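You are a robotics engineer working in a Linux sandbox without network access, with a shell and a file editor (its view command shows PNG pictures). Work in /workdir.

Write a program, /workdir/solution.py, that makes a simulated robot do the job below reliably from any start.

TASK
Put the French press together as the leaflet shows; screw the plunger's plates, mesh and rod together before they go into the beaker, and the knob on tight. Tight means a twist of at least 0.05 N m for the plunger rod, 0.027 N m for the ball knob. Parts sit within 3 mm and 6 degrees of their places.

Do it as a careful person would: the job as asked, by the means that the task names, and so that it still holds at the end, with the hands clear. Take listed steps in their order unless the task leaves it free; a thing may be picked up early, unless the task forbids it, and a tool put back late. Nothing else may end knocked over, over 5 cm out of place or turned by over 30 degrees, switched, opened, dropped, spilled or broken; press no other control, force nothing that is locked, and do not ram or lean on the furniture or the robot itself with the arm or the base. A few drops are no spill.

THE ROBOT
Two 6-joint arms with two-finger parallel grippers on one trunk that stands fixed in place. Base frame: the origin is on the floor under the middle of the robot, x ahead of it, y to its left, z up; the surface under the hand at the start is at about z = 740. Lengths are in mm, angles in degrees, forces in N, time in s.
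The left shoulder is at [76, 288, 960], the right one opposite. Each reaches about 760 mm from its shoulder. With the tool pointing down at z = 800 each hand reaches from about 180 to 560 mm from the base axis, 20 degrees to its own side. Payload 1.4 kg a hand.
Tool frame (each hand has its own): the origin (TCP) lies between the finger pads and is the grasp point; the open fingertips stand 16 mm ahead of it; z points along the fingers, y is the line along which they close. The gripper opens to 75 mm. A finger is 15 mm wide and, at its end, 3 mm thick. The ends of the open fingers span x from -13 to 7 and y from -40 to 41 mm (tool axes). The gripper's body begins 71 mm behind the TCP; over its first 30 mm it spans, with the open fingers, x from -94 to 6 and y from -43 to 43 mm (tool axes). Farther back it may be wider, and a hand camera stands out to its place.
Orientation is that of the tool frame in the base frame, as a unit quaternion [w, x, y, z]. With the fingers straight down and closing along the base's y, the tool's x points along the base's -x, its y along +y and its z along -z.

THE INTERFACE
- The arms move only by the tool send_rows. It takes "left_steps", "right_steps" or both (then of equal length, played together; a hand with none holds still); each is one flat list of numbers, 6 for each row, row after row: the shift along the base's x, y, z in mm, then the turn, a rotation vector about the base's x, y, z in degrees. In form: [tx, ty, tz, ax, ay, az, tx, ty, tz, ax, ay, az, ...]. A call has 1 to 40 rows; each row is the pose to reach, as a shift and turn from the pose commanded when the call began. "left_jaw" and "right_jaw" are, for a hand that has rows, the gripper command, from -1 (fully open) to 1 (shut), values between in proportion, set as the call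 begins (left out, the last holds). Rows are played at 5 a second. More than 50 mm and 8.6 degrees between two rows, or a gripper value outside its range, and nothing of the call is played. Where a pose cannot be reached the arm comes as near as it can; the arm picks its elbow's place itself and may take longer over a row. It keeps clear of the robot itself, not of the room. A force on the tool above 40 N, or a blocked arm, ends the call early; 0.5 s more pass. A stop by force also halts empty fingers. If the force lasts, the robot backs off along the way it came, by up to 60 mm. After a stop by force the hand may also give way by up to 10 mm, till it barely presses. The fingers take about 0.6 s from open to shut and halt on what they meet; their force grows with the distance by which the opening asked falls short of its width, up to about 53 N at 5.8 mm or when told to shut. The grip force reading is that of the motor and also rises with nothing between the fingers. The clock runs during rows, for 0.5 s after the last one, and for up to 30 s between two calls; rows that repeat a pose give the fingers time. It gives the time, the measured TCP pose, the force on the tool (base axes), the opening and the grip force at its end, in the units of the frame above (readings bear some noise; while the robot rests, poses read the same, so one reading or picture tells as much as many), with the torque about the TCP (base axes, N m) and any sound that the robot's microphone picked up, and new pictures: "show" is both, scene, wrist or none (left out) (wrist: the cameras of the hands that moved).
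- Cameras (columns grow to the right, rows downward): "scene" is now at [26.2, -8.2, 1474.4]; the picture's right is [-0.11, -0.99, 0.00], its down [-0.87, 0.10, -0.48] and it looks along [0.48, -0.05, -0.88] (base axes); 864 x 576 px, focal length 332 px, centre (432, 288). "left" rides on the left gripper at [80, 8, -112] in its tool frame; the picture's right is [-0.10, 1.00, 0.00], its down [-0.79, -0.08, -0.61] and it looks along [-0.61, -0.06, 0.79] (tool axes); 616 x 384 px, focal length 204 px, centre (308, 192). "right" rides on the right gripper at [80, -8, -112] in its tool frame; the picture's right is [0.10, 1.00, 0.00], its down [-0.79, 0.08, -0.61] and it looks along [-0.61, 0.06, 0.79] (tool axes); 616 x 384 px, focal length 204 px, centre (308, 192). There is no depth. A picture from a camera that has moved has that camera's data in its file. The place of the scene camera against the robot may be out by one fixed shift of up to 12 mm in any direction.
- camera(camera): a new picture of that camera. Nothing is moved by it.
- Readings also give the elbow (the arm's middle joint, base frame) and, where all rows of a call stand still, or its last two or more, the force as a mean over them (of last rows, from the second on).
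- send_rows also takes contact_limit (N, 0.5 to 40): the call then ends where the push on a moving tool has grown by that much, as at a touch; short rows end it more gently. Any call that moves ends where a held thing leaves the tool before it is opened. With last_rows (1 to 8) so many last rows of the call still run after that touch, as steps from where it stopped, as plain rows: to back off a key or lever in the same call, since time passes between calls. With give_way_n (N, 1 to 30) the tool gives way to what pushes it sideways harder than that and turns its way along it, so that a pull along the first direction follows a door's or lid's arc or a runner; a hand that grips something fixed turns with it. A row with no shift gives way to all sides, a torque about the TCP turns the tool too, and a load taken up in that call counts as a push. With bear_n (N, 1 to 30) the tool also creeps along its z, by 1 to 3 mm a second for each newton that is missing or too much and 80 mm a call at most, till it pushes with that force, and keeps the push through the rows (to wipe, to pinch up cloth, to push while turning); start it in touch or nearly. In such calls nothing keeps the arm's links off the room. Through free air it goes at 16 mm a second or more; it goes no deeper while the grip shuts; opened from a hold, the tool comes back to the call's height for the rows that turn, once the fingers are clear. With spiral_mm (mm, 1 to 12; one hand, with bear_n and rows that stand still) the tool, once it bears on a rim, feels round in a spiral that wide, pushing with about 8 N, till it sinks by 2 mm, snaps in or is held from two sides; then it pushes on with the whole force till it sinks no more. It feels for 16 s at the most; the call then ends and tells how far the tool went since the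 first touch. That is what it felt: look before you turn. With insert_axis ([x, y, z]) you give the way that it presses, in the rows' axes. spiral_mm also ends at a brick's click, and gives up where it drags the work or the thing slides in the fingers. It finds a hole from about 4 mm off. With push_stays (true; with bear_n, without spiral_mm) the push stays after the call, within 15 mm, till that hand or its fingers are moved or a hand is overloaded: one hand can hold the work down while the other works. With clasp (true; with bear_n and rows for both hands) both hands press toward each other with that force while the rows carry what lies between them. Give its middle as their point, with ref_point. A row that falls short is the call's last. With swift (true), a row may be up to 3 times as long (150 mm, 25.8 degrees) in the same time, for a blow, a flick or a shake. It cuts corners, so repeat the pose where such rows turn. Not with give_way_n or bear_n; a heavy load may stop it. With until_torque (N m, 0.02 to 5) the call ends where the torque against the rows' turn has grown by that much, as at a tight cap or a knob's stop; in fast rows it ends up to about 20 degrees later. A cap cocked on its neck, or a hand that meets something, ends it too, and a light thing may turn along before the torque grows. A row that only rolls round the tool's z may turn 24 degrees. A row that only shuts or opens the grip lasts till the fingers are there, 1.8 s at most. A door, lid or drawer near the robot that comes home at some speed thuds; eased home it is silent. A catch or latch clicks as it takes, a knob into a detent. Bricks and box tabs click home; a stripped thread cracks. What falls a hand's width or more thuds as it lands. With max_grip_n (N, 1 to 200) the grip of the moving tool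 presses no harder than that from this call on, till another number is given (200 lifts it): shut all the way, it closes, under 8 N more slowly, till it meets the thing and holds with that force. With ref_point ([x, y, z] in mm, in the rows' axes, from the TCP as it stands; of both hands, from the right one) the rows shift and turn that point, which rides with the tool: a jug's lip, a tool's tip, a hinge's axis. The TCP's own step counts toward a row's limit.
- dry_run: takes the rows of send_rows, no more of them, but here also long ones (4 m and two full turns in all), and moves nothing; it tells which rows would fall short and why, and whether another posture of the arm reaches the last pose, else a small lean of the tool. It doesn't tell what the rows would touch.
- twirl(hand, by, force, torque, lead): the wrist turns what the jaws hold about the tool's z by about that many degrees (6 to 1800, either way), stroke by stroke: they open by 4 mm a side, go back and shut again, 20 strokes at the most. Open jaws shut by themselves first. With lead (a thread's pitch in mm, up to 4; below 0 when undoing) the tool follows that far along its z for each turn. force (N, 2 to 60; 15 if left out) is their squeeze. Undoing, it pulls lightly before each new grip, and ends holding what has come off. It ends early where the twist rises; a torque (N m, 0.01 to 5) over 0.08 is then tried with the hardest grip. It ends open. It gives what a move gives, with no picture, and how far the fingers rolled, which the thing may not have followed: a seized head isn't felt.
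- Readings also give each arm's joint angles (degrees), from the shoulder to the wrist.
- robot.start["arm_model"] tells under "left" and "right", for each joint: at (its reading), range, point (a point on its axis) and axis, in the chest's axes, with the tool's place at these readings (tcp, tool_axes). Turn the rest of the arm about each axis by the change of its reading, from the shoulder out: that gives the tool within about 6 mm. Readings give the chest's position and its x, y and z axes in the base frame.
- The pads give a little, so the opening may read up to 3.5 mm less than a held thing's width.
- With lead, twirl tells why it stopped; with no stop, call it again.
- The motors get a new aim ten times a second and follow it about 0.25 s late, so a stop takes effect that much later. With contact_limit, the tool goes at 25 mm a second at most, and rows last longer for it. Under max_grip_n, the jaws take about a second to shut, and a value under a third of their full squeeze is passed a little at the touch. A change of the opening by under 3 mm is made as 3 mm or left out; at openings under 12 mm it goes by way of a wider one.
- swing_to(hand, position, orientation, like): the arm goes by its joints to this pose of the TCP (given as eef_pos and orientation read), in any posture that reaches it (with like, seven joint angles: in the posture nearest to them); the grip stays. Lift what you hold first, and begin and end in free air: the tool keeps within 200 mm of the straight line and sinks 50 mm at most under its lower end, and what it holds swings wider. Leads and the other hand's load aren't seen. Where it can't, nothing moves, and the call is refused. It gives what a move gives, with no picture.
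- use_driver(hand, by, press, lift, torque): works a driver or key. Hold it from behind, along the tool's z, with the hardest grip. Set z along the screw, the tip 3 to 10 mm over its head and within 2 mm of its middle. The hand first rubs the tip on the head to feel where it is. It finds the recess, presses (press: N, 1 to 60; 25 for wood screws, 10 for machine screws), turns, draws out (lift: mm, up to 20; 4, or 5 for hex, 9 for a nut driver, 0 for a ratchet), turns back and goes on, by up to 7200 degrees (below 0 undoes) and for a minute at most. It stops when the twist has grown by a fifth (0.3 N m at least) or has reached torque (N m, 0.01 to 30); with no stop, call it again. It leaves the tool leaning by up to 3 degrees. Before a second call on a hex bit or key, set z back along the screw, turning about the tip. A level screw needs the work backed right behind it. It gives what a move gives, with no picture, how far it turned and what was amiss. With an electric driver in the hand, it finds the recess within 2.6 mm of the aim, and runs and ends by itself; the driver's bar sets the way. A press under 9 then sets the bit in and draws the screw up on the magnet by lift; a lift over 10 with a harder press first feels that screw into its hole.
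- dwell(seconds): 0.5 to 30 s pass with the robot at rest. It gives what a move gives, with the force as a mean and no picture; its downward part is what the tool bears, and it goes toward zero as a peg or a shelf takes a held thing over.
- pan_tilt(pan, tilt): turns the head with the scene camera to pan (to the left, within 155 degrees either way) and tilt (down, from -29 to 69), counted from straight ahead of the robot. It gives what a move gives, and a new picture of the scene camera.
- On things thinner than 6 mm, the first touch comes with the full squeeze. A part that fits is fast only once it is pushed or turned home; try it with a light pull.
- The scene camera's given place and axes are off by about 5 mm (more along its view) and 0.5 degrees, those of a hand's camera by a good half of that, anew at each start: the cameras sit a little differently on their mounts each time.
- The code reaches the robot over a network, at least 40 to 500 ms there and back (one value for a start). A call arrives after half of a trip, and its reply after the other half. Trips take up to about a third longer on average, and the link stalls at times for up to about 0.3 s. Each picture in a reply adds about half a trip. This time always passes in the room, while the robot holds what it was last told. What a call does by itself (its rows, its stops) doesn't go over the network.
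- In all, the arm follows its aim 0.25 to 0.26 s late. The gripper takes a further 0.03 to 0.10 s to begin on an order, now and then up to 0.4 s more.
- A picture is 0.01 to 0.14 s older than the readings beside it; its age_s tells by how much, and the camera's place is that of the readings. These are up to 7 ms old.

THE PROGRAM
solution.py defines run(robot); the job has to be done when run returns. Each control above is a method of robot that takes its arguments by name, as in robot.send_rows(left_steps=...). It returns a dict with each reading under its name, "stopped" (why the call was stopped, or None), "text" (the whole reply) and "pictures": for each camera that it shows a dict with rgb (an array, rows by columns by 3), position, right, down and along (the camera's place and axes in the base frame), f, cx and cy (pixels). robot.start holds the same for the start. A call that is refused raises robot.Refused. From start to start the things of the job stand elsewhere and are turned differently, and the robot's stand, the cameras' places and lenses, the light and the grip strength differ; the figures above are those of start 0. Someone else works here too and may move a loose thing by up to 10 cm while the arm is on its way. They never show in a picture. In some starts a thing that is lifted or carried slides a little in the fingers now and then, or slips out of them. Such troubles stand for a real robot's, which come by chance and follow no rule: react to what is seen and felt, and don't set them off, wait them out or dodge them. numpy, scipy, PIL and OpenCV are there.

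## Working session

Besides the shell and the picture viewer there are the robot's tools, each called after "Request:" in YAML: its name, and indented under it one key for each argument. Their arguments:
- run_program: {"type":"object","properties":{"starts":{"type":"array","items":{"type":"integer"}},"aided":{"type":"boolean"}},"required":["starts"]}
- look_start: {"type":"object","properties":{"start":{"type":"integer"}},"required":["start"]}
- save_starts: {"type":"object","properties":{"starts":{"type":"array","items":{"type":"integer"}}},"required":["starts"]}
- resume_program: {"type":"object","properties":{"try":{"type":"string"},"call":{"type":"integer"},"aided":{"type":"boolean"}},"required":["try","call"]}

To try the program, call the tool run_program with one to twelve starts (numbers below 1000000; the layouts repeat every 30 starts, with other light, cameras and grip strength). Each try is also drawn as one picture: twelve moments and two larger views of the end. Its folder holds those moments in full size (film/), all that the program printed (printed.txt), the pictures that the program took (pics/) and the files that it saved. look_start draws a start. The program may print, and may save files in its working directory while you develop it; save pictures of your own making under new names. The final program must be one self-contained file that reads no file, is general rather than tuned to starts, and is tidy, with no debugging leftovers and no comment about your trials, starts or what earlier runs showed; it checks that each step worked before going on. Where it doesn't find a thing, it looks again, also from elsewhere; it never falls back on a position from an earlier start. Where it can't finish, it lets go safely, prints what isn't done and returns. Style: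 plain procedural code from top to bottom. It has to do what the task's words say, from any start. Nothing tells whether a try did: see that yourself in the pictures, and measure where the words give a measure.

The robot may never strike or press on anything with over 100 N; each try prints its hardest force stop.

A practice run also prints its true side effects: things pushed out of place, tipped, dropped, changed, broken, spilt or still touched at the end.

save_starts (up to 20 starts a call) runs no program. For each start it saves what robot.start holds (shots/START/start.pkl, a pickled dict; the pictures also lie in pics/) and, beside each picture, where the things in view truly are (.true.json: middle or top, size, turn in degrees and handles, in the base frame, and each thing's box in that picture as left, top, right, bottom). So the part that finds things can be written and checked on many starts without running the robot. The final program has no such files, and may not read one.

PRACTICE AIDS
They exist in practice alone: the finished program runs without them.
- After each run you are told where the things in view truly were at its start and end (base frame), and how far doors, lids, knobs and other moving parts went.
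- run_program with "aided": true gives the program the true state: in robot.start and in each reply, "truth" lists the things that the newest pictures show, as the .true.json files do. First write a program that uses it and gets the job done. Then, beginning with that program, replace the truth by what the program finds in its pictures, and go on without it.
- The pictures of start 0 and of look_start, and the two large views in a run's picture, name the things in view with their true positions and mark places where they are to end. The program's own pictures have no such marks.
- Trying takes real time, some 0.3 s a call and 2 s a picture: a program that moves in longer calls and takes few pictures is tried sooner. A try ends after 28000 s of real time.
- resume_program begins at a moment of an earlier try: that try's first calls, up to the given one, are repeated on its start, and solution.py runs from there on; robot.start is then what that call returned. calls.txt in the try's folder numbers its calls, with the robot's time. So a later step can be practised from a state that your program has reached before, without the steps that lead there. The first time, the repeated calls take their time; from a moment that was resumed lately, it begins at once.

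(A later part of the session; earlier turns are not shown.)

```bash
cd /workdir && ls && wc -l src/*.py && cat src/10_*.py src/20_*.py
```

```text
exp
pics
runs
shots
solution.py
src
start0
tools
view
   79 src/10_geometry.py
  123 src/20_shapes.py
  140 src/30_vision.py
  104 src/40_arm.py
  188 src/50_motion.py
  113 src/60_survey.py
  174 src/65_finding.py
  290 src/70_skills.py
  193 src/80_job.py
   65 src/90_run.py
 1469 total
import cv2
import numpy as np
from scipy.optimize import least_squares
from scipy.spatial.transform import Rotation

UP = np.array([0.0, 0.0, 1.0])
TABLE = 740.0


class Mishap(Exception):
    """Something went wrong in a step."""


# ---------------------------------------------------------------- poses (4 x 4, mm and degrees)

def rotation(turn):
    return cv2.Rodrigues(np.radians(np.asarray(turn, float)))[0]


def turn_of(matrix):
    return Rotation.from_matrix(matrix[:3, :3]).as_rotvec(degrees=True)


def pose(place=(0, 0, 0), axes=np.eye(3)):
    result = np.eye(4)
    result[:3, :3], result[:3, 3] = axes, place
    return result


def inverse(frame):
    return pose(-frame[:3, :3].T @ frame[:3, 3], frame[:3, :3].T)


def carry(frame, points):
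    return np.asarray(points, float) @ frame[:3, :3].T + frame[:3, 3]


def shifted(frame, shift):
    return pose(shift) @ frame


def turned(frame, turn, about):
    axes = rotation(turn)
    return pose(about - axes @ about, axes) @ frame


def unit(vectors):
    return vectors / (np.linalg.norm(vectors, axis=-1, keepdims=True) + 1e-12)


def length(vector):
    return float(np.linalg.norm(vector))


def heading(vector):
    return float(np.degrees(np.arctan2(vector[1], vector[0])))


def level(angle):
    return np.array([np.cos(np.radians(angle)), np.sin(np.radians(angle)), 0.0])


def wrapped(angle, period=360):
    return (angle + period / 2) % period - period / 2


def tool_axes(yaw, pitch=0.0):
    """Fingers down, then swung forward by pitch toward the heading yaw."""
    return rotation(UP * yaw) @ rotation([0, -pitch, 0]) @ np.diag([-1.0, 1.0, -1.0])


def righting(axis):
    """The turn that makes this axis upright."""
    return unit(np.cross(axis, UP)) * lean(axis)


def lean(axis):
    return float(np.degrees(np.arccos(np.clip(axis[2], -1, 1))))


# ---------------------------------------------------------------- the shapes of the things

def lathe(*sections, smooth=(), faint=(), holes=(0, 0, 0, 0), clear=False):
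    """A round thing from its half sections: (radius, height) corners, anticlockwise.

    Smooth corners show only in its outline, faint ones not at all; a clear thing hides nothing.
    holes: their number, their ring's radius, their own radius and their height."""
    solid = np.zeros((700, 200), np.uint8)
    sections = [np.array(section, float) for section in sections]
    for section in sections:
        cv2.fillPoly(solid, [np.round(section * 4).astype(np.int32)], 1)
    solid = cv2.erode(solid, np.ones((3, 3), np.uint8)) * (not clear)
    corners = np.vstack(sections)
    return dict(sections=sections, solid=solid, smooth=smooth, faint=faint, holes=holes,
                radius=corners[:, 0].max(), height=corners[:, 1].max())


def arc(radius, middle, first, last):
    return [(round(radius * np.cos(a), 3), middle + radius * np.sin(a)) for a in np.radians(np.linspace(first, last, 9))]


DOME = [(25, 20.6), (20, 23), (15, 25), (10, 26.3)]
BALL = arc(13.65, 12.3, -58, 90)
FRAME = lathe([(0, 0), (37, 0), (34, 10), (34, 28), (33, 28), (30.8, 26.3), (30.8, 10), (0, 10)],
              [(30.8, 79.5), (34, 79.5), (34, 98), (33, 98), (30.8, 96.3)], smooth=[(33, 28), (33, 98)])
BEAKER = lathe([(0, 0), (30, 0), (30, 125), (0, 125)], [(0, 3), (27, 3)], clear=True)
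PLATE = lathe([(0, 0), (25, 0), (25, 10), (3, 10), (3, 28), (1.8, 30), (0, 30)],
              smooth=[(3, 10), (3, 28), (1.8, 30)], faint=[(25, 0)], holes=(6, 15.5, 4.05, 10))
MESH = lathe([(3.8, 2), (6, 0), (23, 0), (25.6, 1.2), (23, 2.2)], faint=[(6, 0), (23, 0), (23, 2.2)])
SPRING = lathe([(3.5, 6), (6, 0), (26, 0), (21.5, 6)], faint=[(6, 0), (26, 0), (21.5, 6)], holes=(10, 14.4, 2.4, 6))
SHAFT = [(0, 0), (7, 0), (7, 27.5), (3, 32), (3, 115), (3, 146), (3, 153), (1.6, 155), (0, 155)]
ROD = lathe(SHAFT, smooth=[(3, 115), (3, 153), (1.6, 155)], faint=[(3, 32)])
ROD_IN_SOCKET = lathe(SHAFT, [(8.2, 0), (12.6, 0), (12.6, 11), (8.2, 11)], smooth=ROD["smooth"], faint=[(3, 32), (7, 0), (8.2, 0), (12.6, 0)])
PLUNGER = dict(ROD, holes=(10, 14.4, 2.4, 0))  # the rod with the spring plate's holes at its foot
COLLAR = lathe([(21, 0), (26, 0), (26, 16.5), (29.75, 16.5), (29.75, 25), (22.5, 25), (21, 23.6)], smooth=[(22.5, 25)])
LID = lathe([(3.4, 27), (3.4, 0), (20, 0), (20, 7), (29.7, 7), (29.7, 16), *DOME], smooth=DOME)
KNOB = lathe([(0, 1), *BALL], smooth=BALL)
TRAY = dict(radius=137.0, height=14.0)
HANDLE = np.array([[38, 0, 90], [60, 0, 90], [73, 0, 79], [73, 0, 33], [60, 0, 22], [38, 0, 22]], float)  # its middle line

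# The left hand's open fingers in its tool frame; the right hand is its mirror image.
FINGER_EDGES = np.array([[[-9.3, -37.5, 9.4], [-37.4, -37.5, -30.3]], [[-6.3, 37.5, 16.4], [-36.2, 37.5, -30.7]],
                         [[5.0, -42.2, 10.2], [5.0, -44.8, -3.8]], [[5.0, -45.9, -10.3], [5.0, -55.8, -33.9]],
                         [[5.0, 41.1, 13.1], [5.0, 44.3, -4.1]], [[5.0, 45.8, -11.4], [5.0, 58.6, -42.0]]])
FINGER_CORNERS = np.array([[5, 0, 18], [5, 4, 18], [-6, 0, 17], [-50, 0, -50], [5, 23, -45], [5, 26, -66], [5, 0, -66]], float)
FINGERTIP = np.array([0.0, 0.0, 16.3])
PALM_CORNERS = np.array([[5, 62, -58], [5, -64, -58], [-8, 62, -110], [-8, -62, -110]], float)


def tray_edges(eye):
    """Points and directions on the outline of a tray, whose rim is rounded, as seen from eye."""
    along, rounding = np.arange(-86.0, 87, 4)[:, None], 4.7
    points, directions = [], []
    for side in (0, 90, 180, 270):
        outward, beyond = level(side), eye @ level(side) - 100
        middle = (100 - rounding) * outward + UP * (rounding if beyond > 0 else TRAY["height"] - rounding)
        points.append(middle + rounding * unit(eye[2] * outward - beyond * UP) + along * level(side + 90))
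        directions.append(np.tile(level(side + 90), (len(along), 1)))
    return np.vstack(points), np.vstack(directions)


def circle(radius, spacing):
    """Points on a level circle, and its directions there."""
    angles = np.linspace(0, 2 * np.pi, max(8, int(2 * np.pi * radius / spacing)), endpoint=False)
    spokes = np.c_[np.cos(angles), np.sin(angles), 0 * angles]
    return radius * spokes, np.cross(UP, spokes)


def round_edges(shape, eye, spacing):
    """Points and directions on the creases and the outline of a round thing, as seen from eye."""
    edges = []
    eye_radius, eye_angle = length(eye[:2]), np.arctan2(eye[1], eye[0])
    for section in shape["sections"]:
        sides = np.roll(section, -1, 0) - section
        for k, (radius, height) in enumerate(section):
            if (radius, height) in shape["faint"]:
                continue
            grazing = [(sides[j, 1] * radius + sides[j, 0] * (eye[2] - height), sides[j, 1]) for j in (k - 1, k)]
            if radius > 0:
                points, directions = circle(radius, spacing)
                before, after = (b * points @ eye / radius > a for a, b in grazing)
                shown = (before != after) | ((radius, height) not in shape["smooth"])
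                edges.append((points[shown] + UP * height, directions[shown]))
            (a, b), following = grazing[1], tuple(section[(k + 1) % len(section)])
            if abs(a) < abs(b) * eye_radius and radius + following[0] > 0 and following not in shape["faint"]:
                count = max(1, round(length(sides[k]) / spacing))
                line = section[k] + (np.arange(count)[:, None] + 0.5) / count * sides[k]
                for angle in eye_angle + np.arccos(a / b / eye_radius) * np.array([1, -1]):
                    spread = np.array([[np.cos(angle), np.sin(angle), 0], UP])
                    edges.append((line @ spread, np.tile(unit(sides[k]) @ spread, (count, 1))))
    count, ring, radius, height = shape["holes"]
    for k in range(count):
        points, directions = circle(radius, spacing)
        edges.append((points + ring * level(360 * k / count) + UP * height, directions))
    return [np.vstack(column) for column in zip(*edges)]


def hides(shape, frame, points, eye):
    """Which points this round thing hides from eye."""
    back = inverse(frame)
    points, eye = carry(back, points), carry(back, eye)
    rays = points[:, None] + unit(eye - points)[:, None] * np.arange(1.0, 200, 1.5)[:, None]
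    radius, height = np.hypot(rays[..., 0], rays[..., 1]) * 4, rays[..., 2] * 4
    rows, columns = shape["solid"].shape
    cells = shape["solid"][np.clip(height + 0.5, 0, rows - 1).astype(int), np.clip(radius + 0.5, 0, columns - 1).astype(int)]
    return (cells * (height > 0)).any(1)


def edges_of(shape, frame, view, others=()):
    """The edges of a thing that nothing else of the job hides, in its own axes."""
    eye = view["camera"][:3, 3]
    own_eye = carry(inverse(frame), eye)
    if shape is TRAY:
        return tray_edges(own_eye)
    if "points" in shape:
        return shape["points"], shape["directions"]
    points, directions = round_edges(shape, own_eye, 2.5 * length(own_eye - UP * shape["height"] / 2) / view["f"])
    seen = np.ones(len(points), bool)
    for other, other_frame in [(shape, frame), *others]:
        seen &= ~hides(other, other_frame, carry(frame, points), eye)
    return points[seen], directions[seen]
```

```bash
cd /workdir && cat src/30_*.py src/40_*.py
```

```text
# ---------------------------------------------------------------- fitting shapes to pictures

TINT = 1.5  # how much more a change of colour counts for an edge than one of brightness


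def camera_of(picture):
    return pose(picture["position"], np.array([picture["right"], picture["down"], picture["along"]], float).T)


def view_of(picture, camera):
    """A picture with its camera's pose and a map of the directions of its edges."""
    image = cv2.GaussianBlur(np.asarray(picture["rgb"], np.float32), (0, 0), 0.7)
    tinted = image + TINT * (image - image.mean(2, keepdims=True))
    smooth = cv2.GaussianBlur(tinted, (0, 0), 0.7)
    slope = (cv2.Sobel(smooth, -1, 1, 0) + 1j * cv2.Sobel(smooth, -1, 0, 1)) / 8
    power = (np.abs(slope) ** 2).sum(2)
    grain = float(np.percentile(power, 35)) + 0.1
    field = (slope ** 2).sum(2) / (power + 8 * grain + 1.5)
    return dict(image=image, tinted=tinted, field=field, grain=grain ** 0.5, camera=camera, f=picture["f"],
                centre=np.array([picture["cx"], picture["cy"]]) - 0.5, open=np.ones(image.shape[:2], bool))


def project(view, points):
    local = carry(inverse(view["camera"]), points)
    return local[..., :2] / np.maximum(local[..., 2:], 1.0) * view["f"] + view["centre"]


def pixel_values(layer, pixels):
    """The layer at these pixels, and zero outside it."""
    x, y = np.moveaxis(np.round(pixels).astype(int), -1, 0)
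    inside = (x > 2) & (y > 2) & (x < layer.shape[1] - 3) & (y < layer.shape[0] - 3)
    return layer[y * inside, x * inside] * inside


def colours_at(image, pixels):
    flat = np.asarray(pixels, np.float32).reshape(len(pixels), -1, 2)
    return cv2.remap(image, flat, None, cv2.INTER_CUBIC, borderMode=cv2.BORDER_REPLICATE).reshape(*pixels.shape[:-1], 3)


def in_sight(view, points, pixels):
    """Which points are in the picture and not behind the hand's own fingers."""
    seen = pixel_values(view["open"], pixels)
    if "fingers" in view:
        across = carry(inverse(view["tool"]), points)[..., 1]
        eye = carry(inverse(view["tool"]), view["camera"][:3, 3])[1]
        for side, mask in view["fingers"].items():
            behind = np.maximum(side * across, side * eye) > view["opening"] / 2 - 1
            seen &= ~(behind & pixel_values(mask, pixels))
    return seen


def edge_lines(view, frame, points, directions):
    """The pixels of a thing's edge points, the normals of the edges there, and which are in sight."""
    placed = carry(frame, points)
    pixels = project(view, placed)
    along = unit(project(view, carry(frame, points + 0.1 * directions)) - pixels)
    return placed, pixels, along[:, ::-1] * [-1, 1], in_sight(view, placed, pixels)


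def nearest_edges(view, pixels, normals, window):
    """How far along its normal the picture's edge lies from each pixel, and how plain it is."""
    steps = np.arange(-window - 1, window + 1.01, 0.5)
    along = normals[:, ::-1] * [-1, 1]
    grid = (pixels[:, None, None] + normals[:, None, None] * steps[:, None, None]
            + along[:, None, None] * np.array([-1.0, 0, 1])[:, None])
    profile = colours_at(view["tinted"], grid).mean(2)
    slope = np.linalg.norm(profile[:, 2:] - profile[:, :-2], axis=2)
    middle, steps = slope[:, 1:-1], steps[2:-2]
    peaks = (middle >= slope[:, :-2]) & (middle > slope[:, 2:])
    merit = peaks * np.sqrt(np.maximum(middle - view["grain"], 0)) * np.exp(-0.5 * (steps / (0.7 * window)) ** 2)
    rows, best = np.arange(len(pixels)), merit.argmax(1)
    before, top, after = slope[rows, best], slope[rows, best + 1], slope[rows, best + 2]
    offsets = steps[best] + np.clip(0.25 * (after - before) / (2 * top - before - after + 1e-6), -0.5, 0.5)
    return offsets, (merit[rows, best] > 0) * top ** 2 / (top ** 2 + (4 * view["grain"] + 1) ** 2)


def fit(view, shape, frame, play, others=(), windows=(3, 2, 1.5, 1.5), expected=None, pivot=(0, 0, 0)):
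    """Move a thing's pose till its edges lie on the picture's.

    play tells how far it may differ from the expected pose: three shifts, and three turns about its point pivot.
    Gives the pose, the share of edge points that match, and their number."""
    expected = frame if expected is None else expected
    stiffness = 1 / np.maximum(np.asarray(play, float), 1e-3) ** 2
    for window in windows:
        points, directions = edges_of(shape, frame, view, others)
        if len(points) < 10:
            return frame, 0.0, 0
        _, pixels, normals, seen = edge_lines(view, frame, points, directions)
        if seen.sum() < 10:
            return frame, 0.0, 0
        points, pixels, normals = points[seen], pixels[seen], normals[seen]
        offsets, plain = nearest_edges(view, pixels, normals, window)
        targets = pixels + normals * offsets[:, None]
        for spread in (window / 2, window / 3, window / 4):
            placed, about = carry(frame, points), carry(frame, pivot)
            pixels = project(view, placed)
            misses = np.sum((targets - pixels) * normals, 1)
            pull = np.stack([np.sum((project(view, placed + 0.01 * e) - pixels) * normals, 1) for e in np.eye(3)], 1) * 100
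            slopes = np.c_[pull, np.radians(np.cross(placed - about, pull))]
            weights = plain / (1 + (misses / spread) ** 2) ** 2
            astray = np.r_[about - carry(expected, pivot), turn_of(frame @ inverse(expected))]
            step = np.linalg.solve(slopes.T * weights @ slopes + np.diag(stiffness), slopes.T @ (weights * misses) - stiffness * astray)
            frame = shifted(turned(frame, step[3:], about), step[:3])
    return frame, float(np.mean(plain * (np.abs(misses) < 0.7))), len(points)


def search(view, shape, frame, reach, others=(), axes=np.eye(3)[:2], count=4):
    """The likeliest poses of a thing among those shifted by up to reach along the two axes, and spun."""
    pixel = length(carry(frame, UP * shape["height"] / 2) - view["camera"][:3, 3]) / view["f"]
    tiles = int(np.ceil(reach / 25))
    half = reach / tiles
    line = np.linspace(-half, half, 2 * int(half / pixel / 1.2 + 1) + 1)
    grid = np.stack(np.meshgrid(line, line), -1).reshape(-1, 2) @ axes
    holes = shape.get("holes", [0])[0]
    spins = np.arange(0, 360 / holes, 6) if holes else [0]
    found = []
    for i, j, spin in np.ndindex(tiles, tiles, len(spins)):
        tile = shifted(frame, (half * (2 * np.array([i, j]) + 1) - reach) @ axes) @ pose(axes=rotation(UP * spins[spin]))
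        points, directions = edges_of(shape, tile, view, others)
        stride = len(points) // 120 + 1
        placed, _, normals, _ = edge_lines(view, tile, points[::stride], directions[::stride])
        placed = placed + grid[:, None]
        pixels = project(view, placed)
        seen = in_sight(view, placed, pixels)
        match = (pixel_values(view["field"], pixels) * (normals[:, 0] - 1j * normals[:, 1]) ** 2).real
        scores = (match * seen).sum(1) / (0.5 * seen.sum(1) + 0.5 * seen.shape[1] + 1)
        for _ in range(count):
            best = scores.argmax()
            found.append((scores[best], shifted(tile, grid[best])))
            scores[np.linalg.norm(grid - grid[best], axis=1) < 2.5 * pixel] = -1
    return [candidate for _, candidate in sorted(found, key=lambda item: -item[0])[:count]]


def locate(view, shape, frame, reach, play, others=(), axes=np.eye(3)[:2]):
    """Search for a thing near a pose and fit it. Gives what fit gives."""
    fits = [fit(view, shape, candidate, play, others) for candidate in search(view, shape, frame, reach, others, axes)]
    most = max(result[2] for result in fits) + 1
    return max(fits, key=lambda result: result[1] * (1 + result[2] / most))


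# ---------------------------------------------------------------- the arms: readings and true poses

JOINTS = [0, 1, 3, 4, 5, 6]
SAG = np.array([0, 0.06, 0.05, 0.5, 1.7, 0])  # degrees that a joint bends unread for each N m
SOFTNESS = np.array([0.72, 0.72, 0.72, 1.43, 5.7, 5.7]) + SAG  # and that it stays behind its aim in all


def new_arm(robot, side):
    """All that is known about one arm."""
    start, model = robot.start, robot.start["arm_model"][side]
    arm = dict(robot=robot, side=side, sign=1 if side == "left" else -1, offsets=np.zeros(6), stand=np.eye(4), mount=np.eye(4),
               sightings=[], touches=[], load=None,
               chest=pose(start["chest position"], np.array(start["chest axes"], float).T),
               tool=pose(model["tcp"], Rotation.from_matrix(np.array(model["tool_axes"]).T).as_matrix()),
               points=np.array(model["point"], float)[JOINTS], axes=unit(np.array(model["axis"], float)[JOINTS]),
               at=np.array(model["at"], float)[JOINTS], limits=np.array(model["range"], float)[JOINTS])
    arm["shoulder"] = carry(arm["chest"], arm["points"][0])
    take_reading(arm, start)
    arm["aim"] = arm["joints"]
    arm["given_mount"] = inverse(chain(arm, arm["joints"])[0]) @ camera_of(start["pictures"][side])
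    return arm


def chain(arm, joints):
    """The tool's pose at these joint angles, and a point on each joint's axis with its direction."""
    frame, points, axes = arm["chest"], [], []
    for point, axis, angle in zip(arm["points"], arm["axes"], joints - arm["at"]):
        points.append(carry(frame, point))
        axes.append(frame[:3, :3] @ axis)
        frame = frame @ turned(np.eye(4), axis * angle, point)
    return frame @ arm["tool"], np.array(points), np.array(axes)


def true_chain(arm, joints):
    """The same with the errors of the arm's stand, its joints' offsets and their sag under its weight."""
    tool, points, axes = chain(arm, joints)
    masses = [(1, 1.3, points[1:3].mean(0)), (2, 0.9, points[2:4].mean(0)), (3, 0.45, points[3:5].mean(0)),
              (4, 0.35, points[5]), (5, 0.8, carry(tool, [-35, 0, -95]))]
    torques = sum((np.arange(6) <= last) * np.sum(np.cross(place - points, -0.00981 * mass * UP) * axes, 1)
                  for last, mass, place in masses)
    tool, points, axes = chain(arm, joints + arm["offsets"] + SAG * torques)
    return arm["stand"] @ tool, carry(arm["stand"], points), axes @ arm["stand"][:3, :3].T


def solve(arm, goal, joints, model=true_chain):
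    """Joint readings near the given ones that bring the tool to goal, and by how much they miss it."""
    for _ in range(25):
        tool, points, axes = model(arm, joints)
        miss = np.r_[goal[:3, 3] - tool[:3, 3], 5 * turn_of(goal @ inverse(tool))]
        if length(miss) < 0.02:
            break
        slopes = np.c_[np.radians(np.cross(axes, tool[:3, 3] - points)), 5 * axes].T
        step = np.linalg.solve(slopes.T @ slopes + 0.01 * np.eye(6), slopes.T @ miss)
        joints = np.clip(joints + step * min(1, 25 / np.abs(step).max()), *arm["limits"].T)
    return joints, length(miss)


def take_reading(arm, reply):
    side = arm["side"]
    w, x, y, z = reply[side + "_orientation"]
    read = pose(reply[side + "_eef_pos"], Rotation.from_quat([x, y, z, w]).as_matrix())
    arm["joints"] = solve(arm, read, np.array(reply[side + "_joint angles"], float)[JOINTS], chain)[0]
    arm["opening"] = reply[side + "_opening"]
    arm["force"] = np.array(reply[side + "_contact_force"], float)


def tool_pose(arm):
    return true_chain(arm, arm["joints"])[0]


def place_view(arm, view):
    view["tool"] = true_chain(arm, view["joints"])[0]
    view["camera"] = view["tool"] @ arm["mount"] @ arm["given_mount"]
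    return view


def hand_view(arm, picture):
    """A hand camera's picture, with the true pose of the camera and the places of the fingers in it."""
    joints = solve(arm, camera_of(picture) @ inverse(arm["given_mount"]), arm["joints"], chain)[0]
    view = place_view(arm, dict(view_of(picture, None), picture=picture, joints=joints, opening=arm["opening"]))

    def covered(corners):
        mask = np.zeros(view["open"].shape, np.uint8)
        cv2.fillConvexPoly(mask, cv2.convexHull(project(view, carry(view["tool"], corners)).round().astype(np.int32)), 1)
        return cv2.dilate(mask, np.ones((5, 5), np.uint8)) > 0

    view["open"] = ~covered(PALM_CORNERS)
    view["fingers"] = {side: covered((FINGER_CORNERS + [0, arm["opening"] / 2, 0]) * [1, side, 1]) for side in (-1, 1)}
    return view


def fit_mount(arm, picture):
    """How the camera truly sits on the hand, from the open fingers in its picture; and how well they match."""
    ends = (FINGER_EDGES + np.sign(FINGER_EDGES) * [0, (arm["opening"] - 75) / 2, 0]) * [1, arm["sign"], 1]
    lines = [np.linspace(a, b, int(length(b - a) / 2)) for a, b in ends]
    shape = dict(points=np.vstack(lines), directions=unit(np.vstack([np.gradient(line, axis=0) for line in lines])), height=0)
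    view = view_of(picture, arm["given_mount"])
    across, along = view["camera"][:3, :2].T, view["camera"][:3, 2]
    play = [4, 4, 4, 0.2, 0.2, 0.2]
    fits = [locate(view, shape, pose(along * depth), 8, play, axes=across) for depth in (-8, -4, 0, 4, 8)]
    frame, match, _ = fit(view, shape, max(fits, key=lambda result: result[1])[0], play, expected=np.eye(4))
    return inverse(frame), match
```

```bash
cd /workdir && cat src/50_*.py src/60_*.py src/65_*.py
```

```text
# ---------------------------------------------------------------- moving

def send(arm, path, opening=None, look=False, **options):
    """Send the arm through these joint readings. Gives a view at the end, if asked for."""
    side = arm["side"]
    if opening is not None:
        options[side + "_jaw"] = float(np.clip(1 - opening / 37.5, -1, 1))
    for first in range(0, len(path), 40):
        part, start = path[first:first + 40], chain(arm, arm["aim"])[0]
        goals = [chain(arm, joints)[0] for joints in part]
        rows = [np.r_[goal[:3, 3] - start[:3, 3], turn_of(goal @ inverse(start))] for goal in goals]
        reply = arm["robot"].send_rows(**{side + "_steps": np.round(rows, 3).ravel().tolist()}, **options,
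                                       show="wrist" if look and first + 40 >= len(path) else "none")
        take_reading(arm, reply)
        arm["aim"] = arm["joints"] if reply["stopped"] or "out of reach" in reply["text"] else part[-1]
        arm["tight"] = "the torque grew" in (reply["stopped"] or "")
        if reply["stopped"] and not arm["tight"]:
            raise Mishap(f"the {side} arm was stopped: {reply['stopped']}")
    if look:
        picture = reply.get("pictures", {}).get(side)
        return hand_view(arm, picture) if picture else look_now(arm)


def look_now(arm):
    view = hand_view(arm, arm["robot"].camera(camera=arm["side"])["pictures"][arm["side"]])
    arm["joints"] = view["joints"]
    return view


def aim_pose(arm):
    return true_chain(arm, arm["aim"])[0]


def between(start, goal, step):
    """Poses on the straight way from start to goal, at most step and 7 degrees apart."""
    shift, turn = goal[:3, 3] - start[:3, 3], turn_of(goal @ inverse(start))
    count = int(np.ceil(max(length(shift) / step, length(turn) / 7, 1)))
    return [shifted(turned(start, turn * share, start[:3, 3]), shift * share) for share in np.arange(1, count + 1) / count]


def move(arm, *goals, step=36.0, rest=1, **options):
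    """Take the tool along straight lines through these poses, and rest for some rows."""
    path = [arm["aim"]]
    for start, goal in zip([aim_pose(arm), *goals], goals):
        for waypoint in between(start, goal, step):
            joints, miss = solve(arm, waypoint, path[-1])
            if miss > 25:
                raise Mishap(f"the {arm['side']} hand doesn't reach {np.round(waypoint[:3, 3])}")
            pieces = len(between(chain(arm, path[-1])[0], chain(arm, joints)[0], 42))
            path += list(np.linspace(path[-1], joints, pieces + 1)[1:])
    return send(arm, path[1:] + path[-1:] * rest, **options)


def shift_hand(arm, shift, **options):
    return move(arm, shifted(aim_pose(arm), shift), **options)


def raise_hand(arm, height, **options):
    return move(arm, within_reach(arm, shifted(aim_pose(arm), UP * height), 0), step=10, **options)


def sag(arm):
    """How far the tool is below its aim; less than nothing where it presses on something."""
    return (aim_pose(arm) - tool_pose(arm))[2, 3]


def set_fingers(arm, opening, **options):
    return send(arm, [arm["aim"]] * 3, opening=opening, **options)


def grips(arm, width):
    return -4.5 < arm["opening"] - width < 3


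def pressing(arm, joints, force):
    """The aim at which the soft joints stay at these angles and press the tool straight down with this force."""
    tool, points, axes = true_chain(arm, joints)
    return joints + SOFTNESS * np.sum(np.cross(tool[:3, 3] - points, -0.001 * force * UP) * axes, 1)


def steer(arm, point, target, near):
    """Nudge the tool till this point of it is at target by the readings."""
    for _ in range(4):
        miss = target - carry(tool_pose(arm), point)
        if length(miss * [1, 1, 0.5]) < near:
            return
        miss[2] = max(miss[2], -7 - sag(arm))
        shift_hand(arm, miss * (0.9 if length(miss) > 4 else 0.7), step=10)


def lower(arm, point, target, step, push):
    """Take this point of the tool straight down to target. Tells how far above it something stopped it.

    It stops where the aim has gone push mm farther than the tool; the soft arm then presses with some 0.7 N a mm."""
    pressed = -2.0  # the joints' play, till the tool has begun to sink
    while True:
        miss = target - carry(tool_pose(arm), point)
        if miss[2] > -0.7 or pressed > push:
            return -miss[2]
        drop = min(step, 0.3 - miss[2]) if pressed < 2 else min(step, 3.0)
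        shift_hand(arm, [*np.clip(0.7 * miss[:2], -1.5, 1.5), -drop], step=4)
        sunk = (target - carry(tool_pose(arm), point) - miss)[2]
        pressed = drop - sunk + (0 if sunk > 0.7 * drop else pressed)


# ---------------------------------------------------------------- reaching and keeping clear

def bearing(arm, place):
    """The heading from the shoulder to a place."""
    return heading(np.asarray(place) - arm["shoulder"])


def reaches(arm, goal, spare=8.0):
    """Whether the tool can take this pose, and one a little higher and farther out."""
    toward = bearing(arm, goal[:3, 3])
    joints = np.array([-arm["sign"] * toward, 25, 80, 60, 90, 0])
    joints, miss = solve(arm, shifted(goal, spare * (level(toward) + UP)), joints)
    return miss < 0.1 and np.all(np.abs(joints[:, None] - arm["limits"]) > 2)


def within_reach(arm, goal, spare=8.0):
    """This pose of the tool, pitched away from the shoulder as far as it takes to reach it."""
    for pitch in range(0, 57, 3):
        pitched = turned(goal, -pitch * level(bearing(arm, goal[:3, 3]) + 90), goal[:3, 3])
        if reaches(arm, pitched, spare):
            return pitched
    raise Mishap(f"the {arm['side']} hand doesn't reach {np.round(goal[:3, 3])}")


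def facing(arm, place, twist=0.0):
    """The tool's pose at a place, facing away from the shoulder but for a twist."""
    return within_reach(arm, pose(place, tool_axes(bearing(arm, place) + twist)))


def posts_of(part, frame=None):
    """Upright cylinders round a part: rows of x, y, foot, top and radius."""
    frame, shape = part["pose"] if frame is None else frame, part["shape"]
    rings = [((0, 0, 0), shape["radius"])] + [((60, 0, 0), 20)] * (shape is FRAME)
    return np.array([[*carry(frame, foot), frame[2, 3] + shape["height"], radius] for foot, radius in rings])


def hand_posts(arm, tool, opening):
    """The same round the fingers, the gripper's body and the camera."""
    half, side = opening / 2, 8 * arm["sign"]
    balls = np.array([[0, half + 2, 10, 8], [-8, half + 6, -12, 14], [-12, half + 11, -42, 19], [-45, half + 11, -45, 15],
                      [-5, 52, -66, 14], [-45, 52, -66, 14], [-80, 52, -66, 16], [-80, 18, -66, 16], [-5, 18, -66, 14]])
    balls = np.vstack([balls, balls * [1, -1, 1, 1], [[45, side / 2, -107, 14], [88, side, -118, 24]]])
    centres, radii = carry(tool, balls[:, :3]), balls[:, 3]
    return np.c_[centres[:, :2], centres[:, 2] - radii, centres[:, 2] + radii, radii]


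def room(posts, things):
    """The least gap between these cylinders and the things, beside or above them."""
    others = np.vstack([[[0, 0, 0, 0, 0]]] + [posts_of(thing) for thing in things])
    beside = np.linalg.norm(posts[:, None, :2] - others[:, :2], axis=2) - posts[:, None, 4] - others[:, 4]
    return np.maximum(beside, posts[:, None, 2] - others[:, 3]).min()


def travel(arm, goal, things, **options):
    """Go up, across and down to goal, so that the hand and its load pass over the things."""
    start, load = aim_pose(arm), arm["load"]
    things = [thing for thing in things if not load or thing["stack"] is not load["stack"]]
    opening = max(arm["opening"], options.get("opening", 0))
    for height in np.arange(max(start[2, 3], goal[2, 3]), 1150, 10):
        ends = [shifted(end, UP * (height - end[2, 3])) for end in (start, goal)]
        posts = [hand_posts(arm, tool, opening) for tool in [ends[0], *between(*ends, 12)]]
        for part in load["stack"] if load else []:
            posts += [posts_of(part, tool @ load["in_hand"] @ inverse(load["pose"]) @ part["pose"]) for tool in between(*ends, 12)]
        if room(np.vstack(posts), things) > 14:
            break
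    rise = [within_reach(arm, ends[0])] if height > start[2, 3] + 1 else []
    across = [within_reach(arm, ends[1])] if height > goal[2, 3] + 1 else []
    return move(arm, *rise, *across, goal, step=28.0 if load else 36.0, **options)


def park(arm):
    """Bring the empty hand up and out to its own side."""
    now = aim_pose(arm)
    rise = [facing(arm, [now[0, 3], now[1, 3], 975])] if now[2, 3] < 975 else []
    move(arm, *rise, facing(arm, [270, 470 * arm["sign"], 985]), opening=75)


def clear_away(arm):
    """Park a hand that isn't out at its own side."""
    if tool_pose(arm)[1, 3] * arm["sign"] < 440 or tool_pose(arm)[2, 3] < 950:
        park(arm)

# ---------------------------------------------------------------- the first look round

def table_map(view, height=TABLE + 8):
    """The picture laid out on the table in cells of 2 mm, with the table's own colour as 1."""
    x, y = np.meshgrid(np.arange(120.0, 800, 2), np.arange(-660.0, 560, 2), indexing="ij")
    places = np.stack([x, y, np.full_like(x, height)], -1)
    pixels = project(view, places)
    seen = in_sight(view, places, pixels)
    colours = colours_at(view["image"], pixels)
    brightness = colours.sum(2) * seen
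    white = np.median(colours[brightness > np.percentile(brightness[seen], 60)], axis=0)
    return places, colours / white, seen


def find_tray(view, blue):
    """The pose of the blue or the teal tray in a picture, or None."""
    places, colours, seen = table_map(view)
    red, green, azure = np.moveaxis(colours, -1, 0)
    own = azure if blue else green
    mask = seen & ((own - red) / (own + red + 0.05) > 0.13) & ((azure > 1.1 * green) == blue)
    mask = cv2.morphologyEx(mask.astype(np.uint8), cv2.MORPH_OPEN, np.ones((3, 3), np.uint8))
    count, labels = cv2.connectedComponents(cv2.dilate(mask, np.ones((7, 7), np.uint8)))
    best, best_match = None, 0.55
    for label in range(1, count):
        cells = places[(labels == label) & (mask > 0)][:, :2].astype(np.float32)
        middle, size, angle = cv2.minAreaRect(cells)
        if 140 < min(size) and max(size) < 280:
            play = [30, 30, 30, 8, 8, 8] if "tool" in view else [30, 30, 8, 1, 1, 8]
            frame, match, points = fit(view, TRAY, pose([*middle, TABLE], rotation(UP * angle)), play, windows=(12, 12, 8, 5, 3, 2, 1.5))
            if match > best_match and points > 95:
                best, best_match = frame, match
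    return best


def tray_sighting(view, blue, expected):
    """The outline of a tray in a view: points on the tray, their pixels and the edge's normals. None if unseen."""
    seen = find_tray(view, blue)
    if seen is None:
        return None
    seen = seen @ pose(axes=rotation(UP * 90 * round((heading(expected[:2, 0]) - heading(seen[:2, 0])) / 90)))
    points, directions = edges_of(TRAY, seen, view)
    _, pixels, normals, shown = edge_lines(view, seen, points, directions)
    offsets, plain = nearest_edges(view, pixels, normals, 1.5)
    keep = np.flatnonzero(shown & (plain > 0.5) & (np.abs(offsets) < 0.8))[::3]
    return view, blue, points[keep], (pixels + normals * offsets[:, None])[keep], normals[keep]


def fit_arm(arm, trays):
    """Set the arm's errors so that the trays lie flat and in one place in all its sightings, and its touches are on the table.

    Gives the trays' places."""
    def apply(values):
        arm["offsets"] = values[:6]
        arm["stand"] = shifted(turned(np.eye(4), [0, values[9], 0], np.array([350, 0, 900])), values[6:9])
        return [pose([x, y, TABLE], rotation(UP * yaw)) for x, y, yaw in values[10:].reshape(2, 3)]

    def misses(values):
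        places, result = apply(values), [values[:10] / [1.5, 2, 2, 4, 3, 4, 20, 20, 4, 1], (values[10:] - first) / 15]
        result.append([(carry(true_chain(arm, joints)[0], FINGERTIP)[2] - TABLE) / 0.3 for joints in arm["touches"]])
        for view, blue, points, pixels, normals in arm["sightings"]:
            place_view(arm, view)
            result += [np.arcsinh(np.sum((project(view, carry(places[blue], points)) - pixels) * normals, 1)) / 2,
                       (view["tool"] - chain(arm, view["joints"])[0])[:3, 3] / 12]
        return np.concatenate(result)

    first = np.ravel([[*tray[:2, 3], heading(tray[:2, 0])] for tray in trays])
    return apply(least_squares(misses, np.r_[np.zeros(10), first], method="lm", ftol=1e-4, max_nfev=500).x)


def calibrate(arm, trays):
    """Find the camera's seat and the arm's errors from pictures of the teal and the blue tray.

    Gives the trays' poses as this hand sees them, and the views."""
    own = int(arm["side"] == "left")
    middle = trays[own][:3, 3] + 215 * UP
    stands = [(middle - back * level(bearing(arm, middle) + twist), twist)
              for back, twist in [(130, 0), (105, 35), (105, -35), (-20, 0), (150, 20), (60, -20), (60, 20)]]
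    stands.insert(4, (np.array([330, (trays[0][1, 3] + trays[1][1, 3]) / 2, TABLE + 220]), 40 * arm["sign"]))
    sightings, views, best_mount = arm["sightings"], [], 0.0
    for place, twist in stands:
        picture = move(arm, facing(arm, place, twist), rest=2, look=True, opening=75)["picture"]
        mount, match = fit_mount(arm, picture) if best_mount < 0.9 else (None, 0)
        if match > best_mount:
            arm["mount"], best_mount = mount, match
        views.append(hand_view(arm, picture))
        sightings += filter(None, (tray_sighting(views[-1], blue, trays[blue]) for blue in (0, 1)))
        enough = len(views) >= 5 and sum(sighting[1] == own for sighting in sightings) >= 3 and best_mount > 0.8
        if sightings and (enough or len(views) == 1):
            trays = fit_arm(arm, trays)
        if enough:
            return trays, [place_view(arm, view) for view in views]
    raise Mishap(f"the {arm['side']} hand's camera doesn't see its tray or its fingers well enough")


def touch_table(arm, places, radius, near, things):
    """Feel the table with the shut fingers, about radius from the shoulder at one of these places, and note the readings."""
    costs = np.abs(np.linalg.norm((places - arm["shoulder"])[:, :2], axis=1) - radius) + 0.6 * np.linalg.norm(places - near, axis=1)
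    for place in places[np.argsort(costs)[:6000:12]]:
        tool = pose(place + UP * FINGERTIP[2], tool_axes(bearing(arm, place)))
        if room(hand_posts(arm, tool, 0), things) > 25:
            travel(arm, shifted(tool, UP * 22), things, opening=0)
            height = lower(arm, FINGERTIP, place - UP * 16, 4, 4)
            if 2 < height < 30:
                arm["touches"].append(arm["joints"])
            shift_hand(arm, UP * 35, step=12)
            return


def scene_view(robot, pan=0, tilt=55):
    picture = robot.pan_tilt(pan=pan, tilt=tilt)["pictures"]["scene"]
    return view_of(picture, camera_of(picture))



# ---------------------------------------------------------------- the parts, and where they are

# How freely a part shifts and turns: where it stands, as the fingers shut on it, and once it hangs in them.
STANDING = [20, 20, 0.02, 0.05, 0.05, 5]
GRIPPED = [3, 3, 0.1, 0.3, 0.3, 5]
CARRIED = [0.08, 0.08, 2, 0.7, 0.7, 2]


def new_part(name, shape, plain, grip, depth, width, squeeze, aside=0.0, perch=0.0):
    """A part that starts on a stand of height perch; in a picture at least the share plain of its edges shows.

    It is gripped at the height grip, aside from its axis and depth beyond the TCP, where it has this width."""
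    part = dict(name=name, shape=shape, plain=plain, grip=grip, depth=depth, width=width, squeeze=squeeze,
                aside=aside, perch=perch, pose=None, home=None, turns=0.0)
    part["stack"] = [part]
    return part


def spot(part, height):
    return carry(part["pose"], UP * height)


def foot_height(part):
    """How high a part's foot is above that of the lowest part that it is joined to."""
    return max([-carry(inverse(part["pose"]), spot(other, 0))[2] for other in part["stack"] if other is not part] + [0])


def bodies(parts):
    return [(part["shape"], part["pose"]) for part in parts]


def apart_from(job, *parts):
    """The known parts that are neither these nor joined to them."""
    return [part for part in job["parts"] if part["pose"] is not None and all(part["stack"] is not other["stack"] for other in parts)]


def put_at(part, frame):
    """Note a part's new pose; what is joined to it has gone along."""
    if part["pose"] is not None:
        motion = frame @ inverse(part["pose"])
        for other in part["stack"]:
            other["pose"] = motion @ other["pose"]
    part["pose"] = frame


def covering(part, *others):
    """What may hide some of a part: the things joined to it, and these others with theirs."""
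    return bodies([member for group in (part, *others) for member in group["stack"] if member is not part])


def see_standing(view, part, reach, *others):
    """Renew a standing part's pose from a view. Tells whether it is there; close to where it was, less of it need show."""
    frame, match, _ = locate(view, part["shape"], part["pose"], reach, STANDING, covering(part, *others))
    there = match > part["plain"] * (1 if reach > 5 else 0.8)
    if there:
        put_at(part, frame)
    return there


def hold_at(part, in_hand):
    """Note how a part has come to lie in the hand."""
    part["in_hand"] = part["as_gripped"] = in_hand


def see_held(view, part, *others, play=CARRIED):
    """Renew a held part's pose from a view. Tells whether it shows plainly."""
    put_at(part, view["tool"] @ part["in_hand"])
    frame, match, _ = fit(view, part["shape"], part["pose"], play, covering(part, *others),
                          expected=view["tool"] @ part["as_gripped"], pivot=UP * part["grip"])
    if match > part["plain"]:
        put_at(part, frame)
        part["in_hand"] = inverse(view["tool"]) @ frame
    return match > part["plain"]


def rod_top(view, frame):
    """The height on the rod's axis at which its dark end shows against the bright table; None against a dark ground."""
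    heights = np.arange(160.0, 130, -0.5)
    shade = colours_at(view["image"], project(view, carry(frame, heights[:, None] * UP))).mean(1)
    dark = np.flatnonzero(shade < 0.55 * shade[0])
    return heights[dark[0]] if len(dark) and shade[0] > 70 else None


def see_slide(view, part, *others):
    """Note it where a view shows plainly that a held part has slid down or swung in the fingers."""
    frame, shape, hidden = view["tool"] @ part["in_hand"], part["shape"], covering(part, *others)
    if part["name"] == "rod":
        top = rod_top(view, frame)
        if top is not None and top < part["top"] - 2:
            hold_at(part, part["in_hand"] @ pose(UP * (top - part["top"])))
        return
    _, match, count = fit(view, shape, frame, CARRIED, hidden, pivot=UP * part["grip"])
    if match < part["plain"] + 0.15:
        swing = view["tool"][:3, 1] * np.degrees(3.5 / max(shape["radius"], part["grip"]))
        fits = [fit(view, shape, shifted(turned(frame, swing * k, carry(frame, UP * part["grip"])), -UP * drop), CARRIED, hidden,
                    (3, 2, 1.5), pivot=UP * part["grip"])
                for k in ([0] if shape is KNOB else range(-3, 4)) for drop in (0, 4, 8, 12, 16)]
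        other, better, _ = max(fits, key=lambda result: result[1] * (result[2] > 0.7 * count))
        if better > max(match, part["plain"]) + 0.15:
            hold_at(part, inverse(view["tool"]) @ other)


def face_handle(part, views):
    """Turn the frame's pose so that its x points along the handle, whose outline the views show."""
    line = np.vstack([np.linspace(a, b, int(length(b - a) / 4), endpoint=False) for a, b in zip(HANDLE, HANDLE[1:])])
    directions = unit(np.gradient(line, axis=0))
    frames = [pose(part["pose"][:3, 3], rotation(UP * angle)) for angle in range(0, 360, 4)]
    scores = np.zeros(len(frames))
    for view in views:
        for k, frame in enumerate(frames):
            eye = view["camera"][:3, 3]
            across = 5.5 * unit(np.cross(directions, carry(inverse(frame), eye) - line))
            placed, pixels, normals, seen = edge_lines(view, frame, np.vstack([line + across, line - across]), np.vstack([directions] * 2))
            match = (pixel_values(view["field"], pixels) * (normals[:, 0] - 1j * normals[:, 1]) ** 2).real
            scores[k] += np.sum((match - 0.3) * (seen & ~hides(FRAME, frame, placed, eye)))
    part["pose"] = frames[scores.argmax()]


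def clearance(part, place):
    """How high above the ground a part's foot is where it stands at a place: on its perch, or on the parts joined to it."""
    perched = part["home"] is None or length((place - part["home"])[:2]) < 25
    return part["perch"] * perched + foot_height(part)


def rest_height(job, part, place):
    """The height of a part's foot where it stands at a place, in a tray or on the table."""
    in_tray = any(np.abs(carry(inverse(tray), place)[:2]).max() < 97 for tray in job["trays"])
    return TABLE + 4 * in_tray + clearance(part, place)


def find(job, part, views, centre, reach):
    """Search several views for a part that stands within reach of centre. Tells whether it was found."""
    shape, others = part["shape"], apart_from(job, part)
    tried, best, best_score = [], None, part["plain"] + 0.08

    def vacant(frame):
        return all(length((frame - other["pose"])[:2, 3]) > 25 for other in others)

    for view in views:
        candidates = search(view, shape, pose([*centre[:2], rest_height(job, part, centre)]), reach, count=16)
        for candidate in list(filter(vacant, candidates))[:4]:
            sight = (candidate - view["camera"])[:3, 3]
            candidate = shifted(candidate, sight / sight[2] * (rest_height(job, part, candidate[:3, 3]) - candidate[2, 3]))
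            if any(length((candidate - old)[:2, 3]) < 5 for old in tried):
                continue
            tried.append(candidate)
            frames, matches, counts = zip(*[locate(other, shape, candidate, 4, STANDING, bodies(others)) for other in views])
            weights = np.minimum(2 * np.array(counts) / (max(counts) + 1), 1) * (np.array(counts) > 12)
            frame, score = frames[np.argmax(weights * matches)], weights @ matches / max(weights.sum(), 2)
            if score > best_score and vacant(frame):
                best, best_score = frame, score
    if best is not None:
        put_at(part, best)
        part["home"] = spot(part, 0) if part["home"] is None else part["home"]
        part["depth"] = max(part["depth"], FINGERTIP[2] - 1 - part["grip"] - clearance(part, spot(part, 0)))
        if shape is FRAME:
            face_handle(part, views)
    return best is not None


def look_for(job, arm, part, centre, reach):
    """Look round a place from above, and from more and more sides, till the part is found."""
    views = []
    for back, left, twist in [(90, 0, 25), (90, 0, -25), (150, 0, 0), (20, 0, 0), (70, 110, 0), (70, -110, 0)]:
        toward = bearing(arm, centre)
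        place = np.r_[centre[:2], TABLE + 235] - back * level(toward) + left * level(toward + 90)
        radius = length((place - arm["shoulder"])[:2])
        place += (np.clip(radius, 200, 500) - radius) * level(bearing(arm, place))
        views.append(travel(arm, facing(arm, place, twist), apart_from(job), rest=2, look=True))
        if len(views) >= 2 and find(job, part, views, centre, reach * (1 if len(views) < 5 else 1.7)):
            return
    raise Mishap(f"the {part['name']} is not to be seen")
```

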